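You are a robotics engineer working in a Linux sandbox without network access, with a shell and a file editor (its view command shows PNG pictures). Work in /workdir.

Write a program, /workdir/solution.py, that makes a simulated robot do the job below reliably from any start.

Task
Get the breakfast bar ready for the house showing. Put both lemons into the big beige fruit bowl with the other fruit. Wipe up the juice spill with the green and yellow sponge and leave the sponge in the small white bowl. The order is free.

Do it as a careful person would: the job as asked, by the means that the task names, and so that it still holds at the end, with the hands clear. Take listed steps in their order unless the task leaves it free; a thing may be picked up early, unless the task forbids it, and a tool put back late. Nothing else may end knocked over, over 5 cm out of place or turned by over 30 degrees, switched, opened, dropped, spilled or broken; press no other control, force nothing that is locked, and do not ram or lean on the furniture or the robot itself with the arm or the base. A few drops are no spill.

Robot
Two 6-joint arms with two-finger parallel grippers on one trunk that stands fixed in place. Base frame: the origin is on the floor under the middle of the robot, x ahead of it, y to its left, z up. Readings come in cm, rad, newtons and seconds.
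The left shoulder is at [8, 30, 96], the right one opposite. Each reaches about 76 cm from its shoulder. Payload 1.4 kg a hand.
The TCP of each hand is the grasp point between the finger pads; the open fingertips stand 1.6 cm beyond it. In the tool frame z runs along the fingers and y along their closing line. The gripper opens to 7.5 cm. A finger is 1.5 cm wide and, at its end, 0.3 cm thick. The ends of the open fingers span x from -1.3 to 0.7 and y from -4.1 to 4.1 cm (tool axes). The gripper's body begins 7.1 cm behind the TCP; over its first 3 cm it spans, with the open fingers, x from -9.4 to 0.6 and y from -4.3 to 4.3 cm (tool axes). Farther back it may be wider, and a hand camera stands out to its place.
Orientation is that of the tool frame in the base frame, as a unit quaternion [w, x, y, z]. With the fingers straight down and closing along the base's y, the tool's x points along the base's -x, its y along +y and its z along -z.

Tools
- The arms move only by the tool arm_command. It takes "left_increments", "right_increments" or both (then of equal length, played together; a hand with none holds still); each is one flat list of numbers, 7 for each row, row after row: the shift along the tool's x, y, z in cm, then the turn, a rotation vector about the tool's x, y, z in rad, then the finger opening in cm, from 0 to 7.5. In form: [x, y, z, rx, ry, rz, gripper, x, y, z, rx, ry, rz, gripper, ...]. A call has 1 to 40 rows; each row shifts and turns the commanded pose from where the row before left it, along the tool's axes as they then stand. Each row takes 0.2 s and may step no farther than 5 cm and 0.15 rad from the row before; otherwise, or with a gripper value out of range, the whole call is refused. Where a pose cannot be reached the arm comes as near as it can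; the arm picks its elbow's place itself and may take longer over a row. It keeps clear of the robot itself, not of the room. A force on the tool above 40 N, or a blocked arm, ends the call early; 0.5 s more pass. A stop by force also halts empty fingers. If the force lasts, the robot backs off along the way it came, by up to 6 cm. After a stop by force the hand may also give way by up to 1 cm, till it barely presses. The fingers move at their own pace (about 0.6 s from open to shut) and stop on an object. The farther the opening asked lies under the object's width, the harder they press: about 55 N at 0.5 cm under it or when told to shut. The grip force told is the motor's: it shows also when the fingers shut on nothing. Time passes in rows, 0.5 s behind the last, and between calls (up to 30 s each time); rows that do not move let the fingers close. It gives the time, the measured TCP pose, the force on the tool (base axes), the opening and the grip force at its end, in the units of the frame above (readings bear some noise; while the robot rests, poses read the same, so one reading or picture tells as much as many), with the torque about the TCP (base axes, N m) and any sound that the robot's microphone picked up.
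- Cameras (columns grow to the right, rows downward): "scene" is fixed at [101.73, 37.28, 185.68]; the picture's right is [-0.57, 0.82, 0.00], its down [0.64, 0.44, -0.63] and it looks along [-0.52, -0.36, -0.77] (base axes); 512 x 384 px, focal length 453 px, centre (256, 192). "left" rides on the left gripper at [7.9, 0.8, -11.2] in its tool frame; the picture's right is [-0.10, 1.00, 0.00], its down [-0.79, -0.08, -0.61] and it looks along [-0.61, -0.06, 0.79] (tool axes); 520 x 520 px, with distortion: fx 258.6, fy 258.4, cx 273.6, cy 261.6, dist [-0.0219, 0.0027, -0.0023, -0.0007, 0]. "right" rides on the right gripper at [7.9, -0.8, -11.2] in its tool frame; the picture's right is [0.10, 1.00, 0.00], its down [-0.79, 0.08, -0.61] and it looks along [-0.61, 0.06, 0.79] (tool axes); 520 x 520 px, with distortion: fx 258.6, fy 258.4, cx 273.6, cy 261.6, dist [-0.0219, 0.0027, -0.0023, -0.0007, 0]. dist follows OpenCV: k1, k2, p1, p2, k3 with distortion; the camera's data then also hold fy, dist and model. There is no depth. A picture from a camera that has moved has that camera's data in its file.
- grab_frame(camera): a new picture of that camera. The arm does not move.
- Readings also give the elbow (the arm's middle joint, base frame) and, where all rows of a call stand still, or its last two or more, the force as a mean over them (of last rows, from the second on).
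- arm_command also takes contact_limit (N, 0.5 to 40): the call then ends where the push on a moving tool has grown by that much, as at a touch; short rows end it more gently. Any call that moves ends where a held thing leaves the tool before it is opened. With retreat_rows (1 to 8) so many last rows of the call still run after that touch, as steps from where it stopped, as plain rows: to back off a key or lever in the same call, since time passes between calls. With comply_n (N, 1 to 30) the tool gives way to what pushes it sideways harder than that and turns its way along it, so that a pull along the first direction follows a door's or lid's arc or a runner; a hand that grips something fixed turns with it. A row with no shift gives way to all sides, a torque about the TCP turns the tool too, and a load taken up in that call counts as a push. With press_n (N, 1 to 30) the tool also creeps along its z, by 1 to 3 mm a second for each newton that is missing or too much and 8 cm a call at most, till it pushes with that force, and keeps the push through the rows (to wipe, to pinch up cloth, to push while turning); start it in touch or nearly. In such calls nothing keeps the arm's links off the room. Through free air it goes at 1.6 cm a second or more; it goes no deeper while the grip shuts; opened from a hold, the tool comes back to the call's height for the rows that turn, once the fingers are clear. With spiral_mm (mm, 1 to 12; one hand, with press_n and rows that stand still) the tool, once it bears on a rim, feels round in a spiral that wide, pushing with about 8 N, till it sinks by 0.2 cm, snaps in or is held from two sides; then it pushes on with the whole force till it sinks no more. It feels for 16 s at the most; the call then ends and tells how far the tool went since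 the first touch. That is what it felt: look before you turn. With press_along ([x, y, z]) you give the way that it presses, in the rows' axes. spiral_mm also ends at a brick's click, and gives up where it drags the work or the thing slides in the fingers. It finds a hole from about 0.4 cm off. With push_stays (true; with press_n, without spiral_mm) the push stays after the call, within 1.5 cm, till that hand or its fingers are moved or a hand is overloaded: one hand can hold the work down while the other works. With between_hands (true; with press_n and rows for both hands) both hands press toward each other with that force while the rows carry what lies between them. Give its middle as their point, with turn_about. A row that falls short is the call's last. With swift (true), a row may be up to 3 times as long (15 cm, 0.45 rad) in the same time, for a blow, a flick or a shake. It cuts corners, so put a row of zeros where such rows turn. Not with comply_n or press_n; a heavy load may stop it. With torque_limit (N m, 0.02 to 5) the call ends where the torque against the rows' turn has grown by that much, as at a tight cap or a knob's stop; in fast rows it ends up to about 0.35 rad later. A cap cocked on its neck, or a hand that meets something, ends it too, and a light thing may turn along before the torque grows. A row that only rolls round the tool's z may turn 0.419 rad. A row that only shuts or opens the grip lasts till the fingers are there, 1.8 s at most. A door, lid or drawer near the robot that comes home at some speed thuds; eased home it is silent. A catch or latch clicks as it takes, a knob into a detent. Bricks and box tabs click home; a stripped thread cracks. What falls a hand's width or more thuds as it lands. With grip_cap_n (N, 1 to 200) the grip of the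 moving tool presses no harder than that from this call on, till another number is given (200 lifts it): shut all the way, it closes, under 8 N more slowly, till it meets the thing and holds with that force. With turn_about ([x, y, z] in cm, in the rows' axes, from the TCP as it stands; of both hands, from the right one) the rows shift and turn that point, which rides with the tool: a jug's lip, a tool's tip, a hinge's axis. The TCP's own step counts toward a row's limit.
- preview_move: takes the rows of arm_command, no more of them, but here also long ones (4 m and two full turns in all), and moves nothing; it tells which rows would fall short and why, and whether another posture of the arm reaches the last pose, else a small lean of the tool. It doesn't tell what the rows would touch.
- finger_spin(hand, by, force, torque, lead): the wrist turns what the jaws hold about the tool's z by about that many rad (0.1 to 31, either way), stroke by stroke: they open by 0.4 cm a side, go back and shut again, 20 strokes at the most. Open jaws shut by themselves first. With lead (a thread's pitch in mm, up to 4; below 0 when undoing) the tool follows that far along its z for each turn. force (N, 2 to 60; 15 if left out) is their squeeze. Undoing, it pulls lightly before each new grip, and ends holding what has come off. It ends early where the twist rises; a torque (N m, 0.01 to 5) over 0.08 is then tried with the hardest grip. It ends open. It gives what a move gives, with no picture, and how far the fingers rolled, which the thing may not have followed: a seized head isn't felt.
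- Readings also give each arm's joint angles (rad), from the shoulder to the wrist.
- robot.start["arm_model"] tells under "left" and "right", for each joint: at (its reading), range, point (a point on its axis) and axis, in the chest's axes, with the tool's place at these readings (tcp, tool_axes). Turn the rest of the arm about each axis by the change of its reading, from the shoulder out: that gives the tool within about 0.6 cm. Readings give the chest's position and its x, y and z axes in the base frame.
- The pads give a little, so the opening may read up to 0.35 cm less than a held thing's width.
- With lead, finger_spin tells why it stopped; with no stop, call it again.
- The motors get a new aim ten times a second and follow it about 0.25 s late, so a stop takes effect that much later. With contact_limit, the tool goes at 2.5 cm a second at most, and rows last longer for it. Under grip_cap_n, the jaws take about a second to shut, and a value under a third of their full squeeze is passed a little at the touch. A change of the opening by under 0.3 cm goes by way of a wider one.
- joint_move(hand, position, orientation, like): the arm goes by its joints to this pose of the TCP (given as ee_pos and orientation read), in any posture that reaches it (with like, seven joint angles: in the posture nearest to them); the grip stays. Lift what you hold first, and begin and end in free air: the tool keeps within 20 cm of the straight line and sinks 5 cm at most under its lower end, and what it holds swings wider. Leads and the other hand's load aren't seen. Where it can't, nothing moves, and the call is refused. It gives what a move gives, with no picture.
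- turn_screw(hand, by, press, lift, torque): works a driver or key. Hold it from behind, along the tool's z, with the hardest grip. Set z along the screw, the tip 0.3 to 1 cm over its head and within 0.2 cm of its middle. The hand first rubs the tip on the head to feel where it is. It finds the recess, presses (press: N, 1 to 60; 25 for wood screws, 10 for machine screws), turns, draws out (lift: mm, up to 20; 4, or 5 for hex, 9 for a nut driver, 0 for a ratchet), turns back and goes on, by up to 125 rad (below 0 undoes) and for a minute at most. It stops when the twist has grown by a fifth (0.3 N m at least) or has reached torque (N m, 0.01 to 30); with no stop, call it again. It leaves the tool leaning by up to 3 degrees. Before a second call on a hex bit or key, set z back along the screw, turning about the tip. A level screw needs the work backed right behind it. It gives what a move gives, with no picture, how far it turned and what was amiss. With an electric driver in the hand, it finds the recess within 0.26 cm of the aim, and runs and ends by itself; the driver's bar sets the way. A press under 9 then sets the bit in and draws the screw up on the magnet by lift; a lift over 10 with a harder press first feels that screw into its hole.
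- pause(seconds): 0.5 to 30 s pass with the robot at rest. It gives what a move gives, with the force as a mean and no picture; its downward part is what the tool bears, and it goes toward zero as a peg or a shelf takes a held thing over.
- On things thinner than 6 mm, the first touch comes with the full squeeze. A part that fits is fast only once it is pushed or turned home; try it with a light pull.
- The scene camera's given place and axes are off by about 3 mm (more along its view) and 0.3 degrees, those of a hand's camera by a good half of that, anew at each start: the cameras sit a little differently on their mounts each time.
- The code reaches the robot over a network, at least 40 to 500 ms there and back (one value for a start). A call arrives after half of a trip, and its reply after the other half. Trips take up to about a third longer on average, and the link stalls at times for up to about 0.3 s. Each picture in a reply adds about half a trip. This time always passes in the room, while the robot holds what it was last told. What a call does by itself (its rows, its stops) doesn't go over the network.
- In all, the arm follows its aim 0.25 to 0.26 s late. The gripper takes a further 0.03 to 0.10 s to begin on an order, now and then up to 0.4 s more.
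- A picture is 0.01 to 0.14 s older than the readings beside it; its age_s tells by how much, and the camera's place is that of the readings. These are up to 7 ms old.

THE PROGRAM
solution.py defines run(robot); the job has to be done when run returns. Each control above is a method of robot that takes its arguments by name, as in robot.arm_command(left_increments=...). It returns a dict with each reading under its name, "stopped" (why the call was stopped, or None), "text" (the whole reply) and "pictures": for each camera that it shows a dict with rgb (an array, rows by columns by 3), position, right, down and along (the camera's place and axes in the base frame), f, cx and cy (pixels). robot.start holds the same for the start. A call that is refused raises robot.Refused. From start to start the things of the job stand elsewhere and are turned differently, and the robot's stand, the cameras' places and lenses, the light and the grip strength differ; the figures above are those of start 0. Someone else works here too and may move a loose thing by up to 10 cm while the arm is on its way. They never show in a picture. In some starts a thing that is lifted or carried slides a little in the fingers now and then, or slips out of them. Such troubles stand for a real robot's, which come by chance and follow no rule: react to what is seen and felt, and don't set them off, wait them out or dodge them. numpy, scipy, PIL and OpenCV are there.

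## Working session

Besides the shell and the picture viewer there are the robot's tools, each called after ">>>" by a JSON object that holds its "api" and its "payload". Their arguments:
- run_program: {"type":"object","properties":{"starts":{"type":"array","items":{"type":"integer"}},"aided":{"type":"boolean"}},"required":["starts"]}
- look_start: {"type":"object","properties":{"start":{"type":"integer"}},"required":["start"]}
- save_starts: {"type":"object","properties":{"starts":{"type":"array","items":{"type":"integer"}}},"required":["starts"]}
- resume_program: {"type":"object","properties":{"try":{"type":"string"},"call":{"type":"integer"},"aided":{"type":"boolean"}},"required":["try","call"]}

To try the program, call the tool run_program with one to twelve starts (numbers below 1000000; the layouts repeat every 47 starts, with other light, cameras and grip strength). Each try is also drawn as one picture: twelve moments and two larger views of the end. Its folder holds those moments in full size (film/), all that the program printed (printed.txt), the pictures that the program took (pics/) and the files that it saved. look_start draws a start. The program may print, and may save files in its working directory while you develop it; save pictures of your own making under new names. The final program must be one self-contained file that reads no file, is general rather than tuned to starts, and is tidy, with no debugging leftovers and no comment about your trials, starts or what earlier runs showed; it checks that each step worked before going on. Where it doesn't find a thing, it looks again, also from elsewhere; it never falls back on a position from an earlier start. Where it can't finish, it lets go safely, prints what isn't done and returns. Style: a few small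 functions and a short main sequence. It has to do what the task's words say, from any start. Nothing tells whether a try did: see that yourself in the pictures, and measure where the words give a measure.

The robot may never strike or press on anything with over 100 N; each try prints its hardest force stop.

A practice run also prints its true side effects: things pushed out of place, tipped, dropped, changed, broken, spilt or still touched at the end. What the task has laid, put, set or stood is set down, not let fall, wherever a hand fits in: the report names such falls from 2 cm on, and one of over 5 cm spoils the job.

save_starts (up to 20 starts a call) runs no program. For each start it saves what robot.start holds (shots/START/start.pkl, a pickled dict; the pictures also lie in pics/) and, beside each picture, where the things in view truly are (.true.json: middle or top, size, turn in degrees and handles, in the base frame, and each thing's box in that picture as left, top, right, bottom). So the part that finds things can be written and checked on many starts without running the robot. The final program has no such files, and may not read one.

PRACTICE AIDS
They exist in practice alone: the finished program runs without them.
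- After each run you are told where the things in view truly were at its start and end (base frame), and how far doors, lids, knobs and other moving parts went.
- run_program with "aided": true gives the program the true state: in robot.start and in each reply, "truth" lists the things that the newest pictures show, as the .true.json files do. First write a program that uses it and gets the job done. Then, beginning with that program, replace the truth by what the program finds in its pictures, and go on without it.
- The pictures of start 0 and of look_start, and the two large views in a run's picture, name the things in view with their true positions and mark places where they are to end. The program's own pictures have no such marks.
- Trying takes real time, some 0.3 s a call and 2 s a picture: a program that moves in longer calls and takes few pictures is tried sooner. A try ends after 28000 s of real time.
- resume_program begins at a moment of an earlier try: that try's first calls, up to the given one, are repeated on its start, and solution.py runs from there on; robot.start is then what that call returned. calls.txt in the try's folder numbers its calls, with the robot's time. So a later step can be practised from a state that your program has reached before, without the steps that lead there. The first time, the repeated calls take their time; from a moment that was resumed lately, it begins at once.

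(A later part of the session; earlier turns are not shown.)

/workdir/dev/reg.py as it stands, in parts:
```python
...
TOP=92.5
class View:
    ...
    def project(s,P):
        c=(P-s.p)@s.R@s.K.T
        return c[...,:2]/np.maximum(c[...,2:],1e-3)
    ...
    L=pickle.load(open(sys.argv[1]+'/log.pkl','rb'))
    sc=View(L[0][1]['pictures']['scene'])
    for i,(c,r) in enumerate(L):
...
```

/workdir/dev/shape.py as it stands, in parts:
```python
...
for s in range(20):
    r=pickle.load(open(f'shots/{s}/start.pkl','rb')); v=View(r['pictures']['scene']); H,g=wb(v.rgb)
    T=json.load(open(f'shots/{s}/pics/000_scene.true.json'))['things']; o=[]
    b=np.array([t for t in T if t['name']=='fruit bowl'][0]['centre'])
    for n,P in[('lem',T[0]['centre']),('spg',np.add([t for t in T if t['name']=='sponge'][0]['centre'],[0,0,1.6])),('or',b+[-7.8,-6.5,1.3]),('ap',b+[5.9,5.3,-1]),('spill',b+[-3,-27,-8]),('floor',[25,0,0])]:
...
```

View /workdir/pics/a.png

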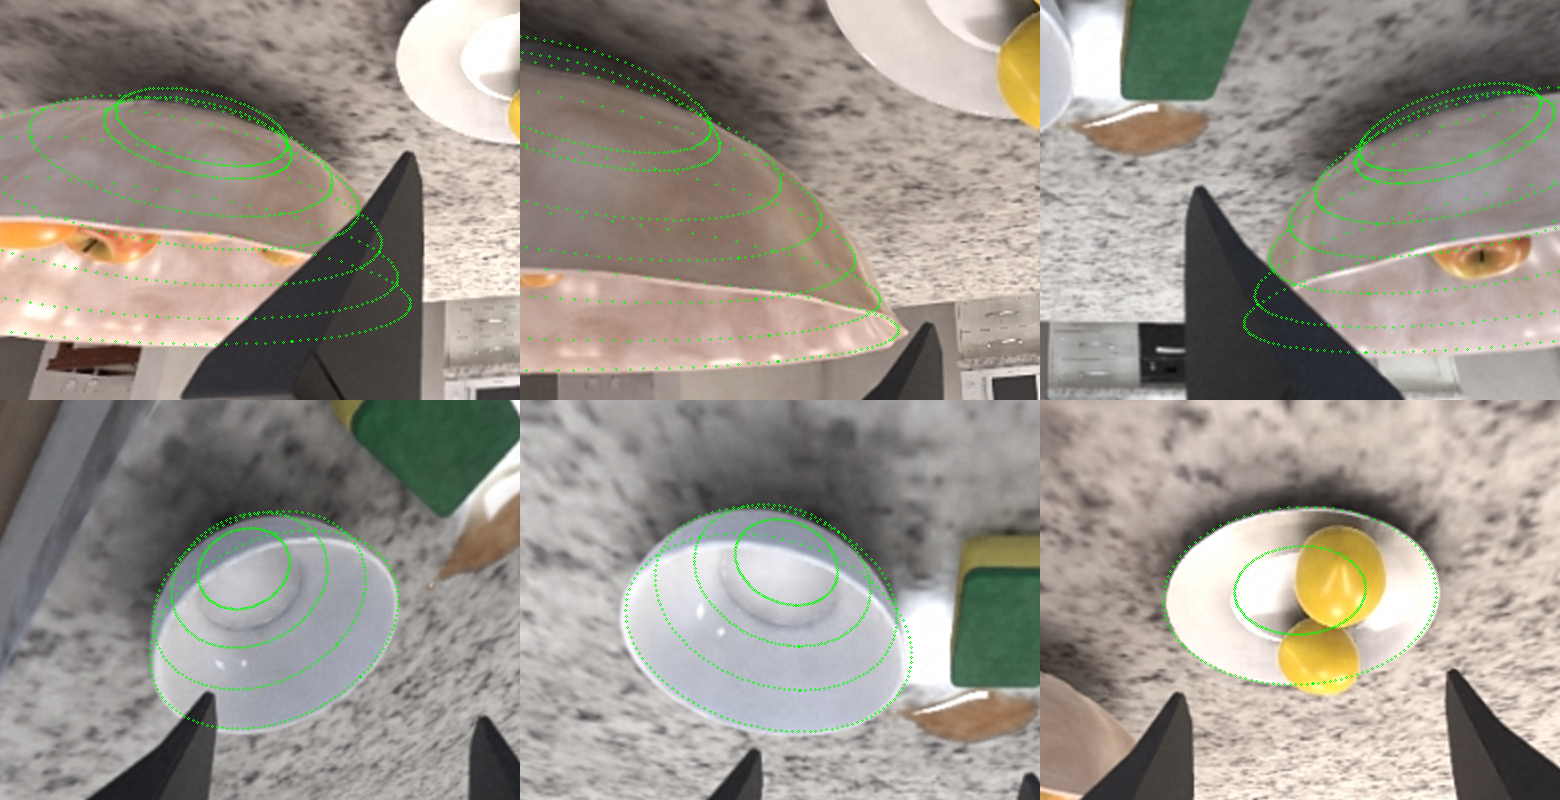

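```bash
cd /workdir; cat > dev/scene.py <<'EOF'
import sys; sys.path.insert(0,'dev')
from reg import *
import json
from scipy import ndimage
def wb(rgb):
    hsv=cv2.cvtColor(rgb,cv2.COLOR_RGB2HSV); m=(hsv[...,1]<70)&(hsv[...,2]>100)&(hsv[...,2]<245)
    g=np.median(rgb[m],0); return (rgb/g).astype(np.float32)
def edges(img):
    b=cv2.GaussianBlur(img,(0,0),.7)
    g=cv2.Sobel(b,-1,1,0,scale=1/8)+1j*cv2.Sobel(b,-1,0,1,scale=1/8)
    return ndimage.gaussian_filter((g*g).sum(-1),.8)/(ndimage.gaussian_filter((abs(g)**2).sum(-1),.8)+.002)
def sample(img,uv):
    u=np.rint(uv).astype(int); ok=(u>=0).all(-1)&(u[...,0]<img.shape[1])&(u[...,1]<img.shape[0])
    return img[u[...,1]*ok,u[...,0]*ok]*ok
A=np.linspace(0,2*np.pi,48,endpoint=False); RING=np.c_[np.cos(A),np.sin(A),0*A]
def outline(v,curves):
    uv=v.project(curves); z=uv[...,0]+1j*uv[...,1]; t=np.roll(z,1,-1)-np.roll(z,-1,-1)
    return -(sample(v.E,uv)*np.conj(t/(abs(t)+1e-9))**2).real
def grid(c,hx,hy,st):
    return np.stack(np.meshgrid(np.arange(-hx,hx+.01,st),np.arange(-hy,hy+.01,st),0),-1).reshape(-1,3)+c
def dish(v,r,z,mask):
    C=grid([60,0,TOP+z],35,75,.5)
    ins=sample(mask,v.project(C[:,None]+RING[::4]*r*.8)).mean(1); C=C[ins>.3]; ins=ins[ins>.3]
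    s=outline(v,C[:,None]+RING*r).mean(1)+.5*ins
    i=s.argmax(); return C[i],s[i],s[np.linalg.norm(C-C[i],axis=1)>4].max()
ims=[]
for s in range(20):
    r=pickle.load(open(f'shots/{s}/start.pkl','rb')); v=View(r['pictures']['scene']); I=wb(v.rgb); v.E=edges(I)
    H,S,V=cv2.split(cv2.cvtColor(cv2.GaussianBlur(I,(0,0),.8),cv2.COLOR_RGB2HSV))
    T={t['name']:np.array(t['centre']) for t in json.load(open(f'shots/{s}/pics/000_scene.true.json'))['things']}
    t0=time.time()
    smooth=ndimage.maximum_filter(V,5)-ndimage.minimum_filter(V,5)<.12
    o=[]; F={}
    for n,rr,z,m in[('fruit bowl',18.2,15.6,(H<40)&(S>.07)&(V>.7)),('cereal bowl',7.35,6.7,smooth&(S<.15)&(V>.75)),('side plate',9.9,1.9,smooth&(S<.15)&(V>.75))]:
        c,a,b=dish(v,rr,z,m); F[n]=c; o.append(f'{(c-T[n])[:2].round(1)} {a:.2f} {b:.2f}')
    B=F['fruit bowl']; C=grid(B,14,14,.3); rad=np.linalg.norm((C-B)[:,:2],axis=1); C[:,2]=TOP+np.interp(rad,[0,4,8,10.1,12.4,14],[4.8,5.1,7.3,9.2,12,15]); C=C[rad<14]
    d=C-v.p; hit=v.p+d*((B[2]-v.p[2])/d[:,2:]); 
    n=d/np.linalg.norm(d,axis=1)[:,None]; e1=np.cross(n,[0,0,1.]); e1/=np.linalg.norm(e1,axis=1)[:,None]; e2=np.cross(n,e1)
    ring=RING[:,:1]*e1[:,None]+RING[:,1:2]*e2[:,None]
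    def vis(P):
        d=P-v.p; return np.linalg.norm(v.p+d*((B[2]-v.p[2])/d[...,2:])-B,axis=-1)<17.8
    P=C[:,None]+ring*3.6; Q=C[:,None]+ring*3.0
    fr=S>.36
    sc=(outline(v,P)*vis(P)).sum(1)/(vis(P).sum(1)+8)-2*((~sample(fr,v.project(Q)))&vis(Q)).mean(1)
    im=cv2.resize(v.rgb,None,fx=3,fy=3,interpolation=cv2.INTER_CUBIC)
    TR=np.array([(-7.8,-6.5,101.8),(-4.2,9.1,101.6),(-1.1,4.4,97.7),(-3.5,-2.5,97.5),(3.8,-1.6,97.6),(-7.7,2.7,100.0),(0.9,-7.9,99.6),(5.9,5.3,99.4)])+[B[0],B[1],0]
    got=[]
    while sc.max()>.15:
        i=sc.argmax(); got.append('%.2f/%.1f'%(sc[i],np.linalg.norm(TR-C[i],axis=1).min())); sc[np.linalg.norm(C-C[i],axis=1)<6.2]=-9
        cv2.polylines(im,[(v.project(P[i])*3+1).astype(np.int32)],True,(0,255,0))
    print(s,*o,round(time.time()-t0,1),sep=' | '); print('     ',*got)
    u=(v.project(B-[0,0,8])*3).astype(int); ims.append(cv2.getRectSubPix(im,(320,300),(float(u[0]),float(u[1]))))
cv2.imwrite('pics/a.png',np.vstack([np.hstack(ims[i:i+5]) for i in range(0,20,5)])[...,::-1])
EOF
python dev/scene.py
```

```text
0 | [-1.  0.] 1.12 0.77 | [-0.1  0.4] 1.36 0.60 | [0. 0.] 1.23 0.67 | 1.8
      0.72/0.7 0.67/0.5 0.60/2.4 0.55/1.0 0.44/1.3 0.39/0.7 0.36/0.9 0.25/1.5
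1 | [ 1.5 -0.5] 1.07 0.74 | [ 1.4 -0.9] 1.17 0.69 | [ 0.5 -0.5] 1.13 0.60 | 2.1
      0.58/2.4 0.57/1.1 0.47/0.6 0.44/0.4 0.42/1.8 0.40/7.5 0.35/0.5 0.32/0.3 0.23/0.3
2 | [0. 1.] 1.08 0.72 | [0.1 0.7] 0.89 0.67 | [0. 1.] 1.19 0.61 | 0.8
      0.59/0.3 0.56/0.6 0.50/0.7 0.47/0.5 0.39/0.8 0.28/0.6 0.27/0.3 0.27/0.7
3 | [ 0.5 -1. ] 1.21 0.82 | [ 0.2 -0.3] 1.35 0.66 | [ 0.  -0.5] 1.05 0.69 | 1.8
      0.72/1.3 0.68/0.8 0.59/1.5 0.55/0.3 0.45/0.8 0.34/0.6 0.31/0.7 0.22/1.2
4 | [-0.5  0. ] 1.36 0.87 | [-0.1 -0.1] 1.36 0.63 | [-1.  -0.5] 1.02 0.74 | 0.6
      0.62/0.3 0.58/0.4 0.55/1.4 0.43/0.5 0.43/0.3 0.37/0.6 0.30/4.1 0.28/10.8 0.23/1.2
5 | [-0.5  1. ] 1.25 0.78 | [0.1 0.7] 1.36 0.71 | [-10. -80.] 0.68 0.64 | 0.7
      0.62/2.1 0.62/1.0 0.62/0.4 0.62/1.5 0.51/0.9 0.44/0.5 0.32/0.3 0.21/1.5
6 | [0.5 0. ] 1.19 0.77 | [-0.4  0.2] 1.41 0.47 | [ -6.5 -84. ] 0.56 0.54 | 1.4
      0.65/0.5 0.61/1.1 0.55/0.4 0.52/0.2 0.50/0.5 0.49/0.3 0.25/1.0 0.22/0.4
7 | [1.  0.5] 1.11 0.71 | [0.  0.5] 1.39 0.80 | [28.5  8.5] 0.76 0.75 | 0.9
      0.57/0.4 0.51/0.5 0.48/1.0 0.47/6.6 0.44/0.6 0.38/0.4 0.36/9.2 0.35/0.4 0.33/0.4
8 | [0.5 0. ] 1.34 0.75 | [0.3 0.3] 1.32 0.65 | [ 0.5 -0.5] 0.79 0.77 | 1.0
      0.64/0.3 0.60/0.1 0.51/0.8 0.49/1.0 0.49/0.3 0.47/0.4 0.30/10.8 0.26/13.4 0.22/0.2
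9 | [0.5 0.5] 1.22 0.78 | [1.1 0.8] 1.39 0.69 | [1.  0.5] 1.00 0.61 | 0.8
      0.73/0.4 0.68/0.2 0.56/0.5 0.53/0.5 0.38/0.6 0.36/0.5 0.36/1.2 0.16/1.8
10 | [-1.  -0.5] 1.00 0.64 | [-0.8 -0.5] 1.27 0.79 | [20.  -9.5] 0.59 0.58 | 0.6
      0.53/0.2 0.48/0.5 0.46/1.4 0.43/1.1 0.42/6.5 0.41/0.6 0.41/0.7 0.34/9.1 0.33/0.8 0.16/0.6
11 | [0.5 0.5] 1.35 0.73 | [1.  0.8] 1.37 0.67 | [0. 0.] 1.05 0.66 | 0.7
      0.55/0.2 0.55/0.5 0.43/1.3 0.43/0.3 0.42/0.9 0.35/8.7 0.33/0.8 0.29/10.2 0.25/0.7 0.23/1.0
12 | [-0.5  0. ] 1.32 0.82 | [-0.5  0.1] 1.36 0.67 | [  3. -73.] 0.74 0.63 | 0.6
      0.65/0.1 0.64/0.8 0.64/0.3 0.60/0.2 0.56/0.3 0.47/0.4 0.38/13.4 0.26/10.4 0.25/1.0 0.19/6.4 0.18/1.0
13 | [0.5 0. ] 1.07 0.75 | [0.2 0.8] 1.21 0.68 | [0.  0.5] 0.90 0.70 | 0.7
      0.67/1.0 0.55/3.7 0.49/2.0 0.48/0.9 0.45/8.6 0.40/3.4 0.38/0.2 0.37/2.1 0.26/0.5
14 | [0.5 0.5] 1.04 0.72 | [ 0.1 -0.4] 1.30 0.73 | [0.5 0. ] 1.16 0.61 | 0.8
      0.66/1.3 0.65/1.2 0.52/0.7 0.49/0.9 0.41/1.1 0.34/0.7 0.33/0.8 0.29/0.8
15 | [-0.5 -0.5] 1.11 0.74 | [-0.3  0.3] 1.43 0.47 | [  4.5 -69.5] 0.61 0.57 | 0.6
      0.63/0.7 0.58/1.0 0.57/0.8 0.49/0.9 0.49/0.8 0.47/1.0
16 | [0. 1.] 1.11 0.76 | [0.1 1.1] 1.09 0.69 | [0.  0.5] 0.95 0.64 | 0.7
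      0.67/0.5 0.61/0.9 0.45/1.5 0.44/0.5 0.42/0.5 0.36/1.1 0.27/0.9 0.25/0.8
17 | [ 0.5 -0.5] 1.09 0.76 | [ 0.4 -0.7] 1.30 0.61 | [ 1.  -0.5] 1.23 0.63 | 0.6
      0.67/0.3 0.65/0.4 0.52/0.5 0.46/0.8 0.42/0.5 0.33/0.6 0.30/1.7 0.25/0.4
18 | [-0.5 -1. ] 1.14 0.83 | [ 0.8 -0.4] 1.34 0.68 | [ 0.  -0.5] 1.17 0.72 | 0.8
      0.73/1.0 0.70/0.7 0.61/0.7 0.60/2.6 0.49/0.4 0.47/1.0 0.37/0.5 0.28/1.8
19 | [-1.5 -0.5] 1.23 0.73 | [-1.4 -0.5] 1.38 0.95 | [-1.5 -0.5] 1.15 0.64 | 0.7
      0.74/0.1 0.68/0.3 0.61/0.3 0.56/1.0 0.52/0.9 0.43/0.2 0.34/0.6 0.29/1.2
```

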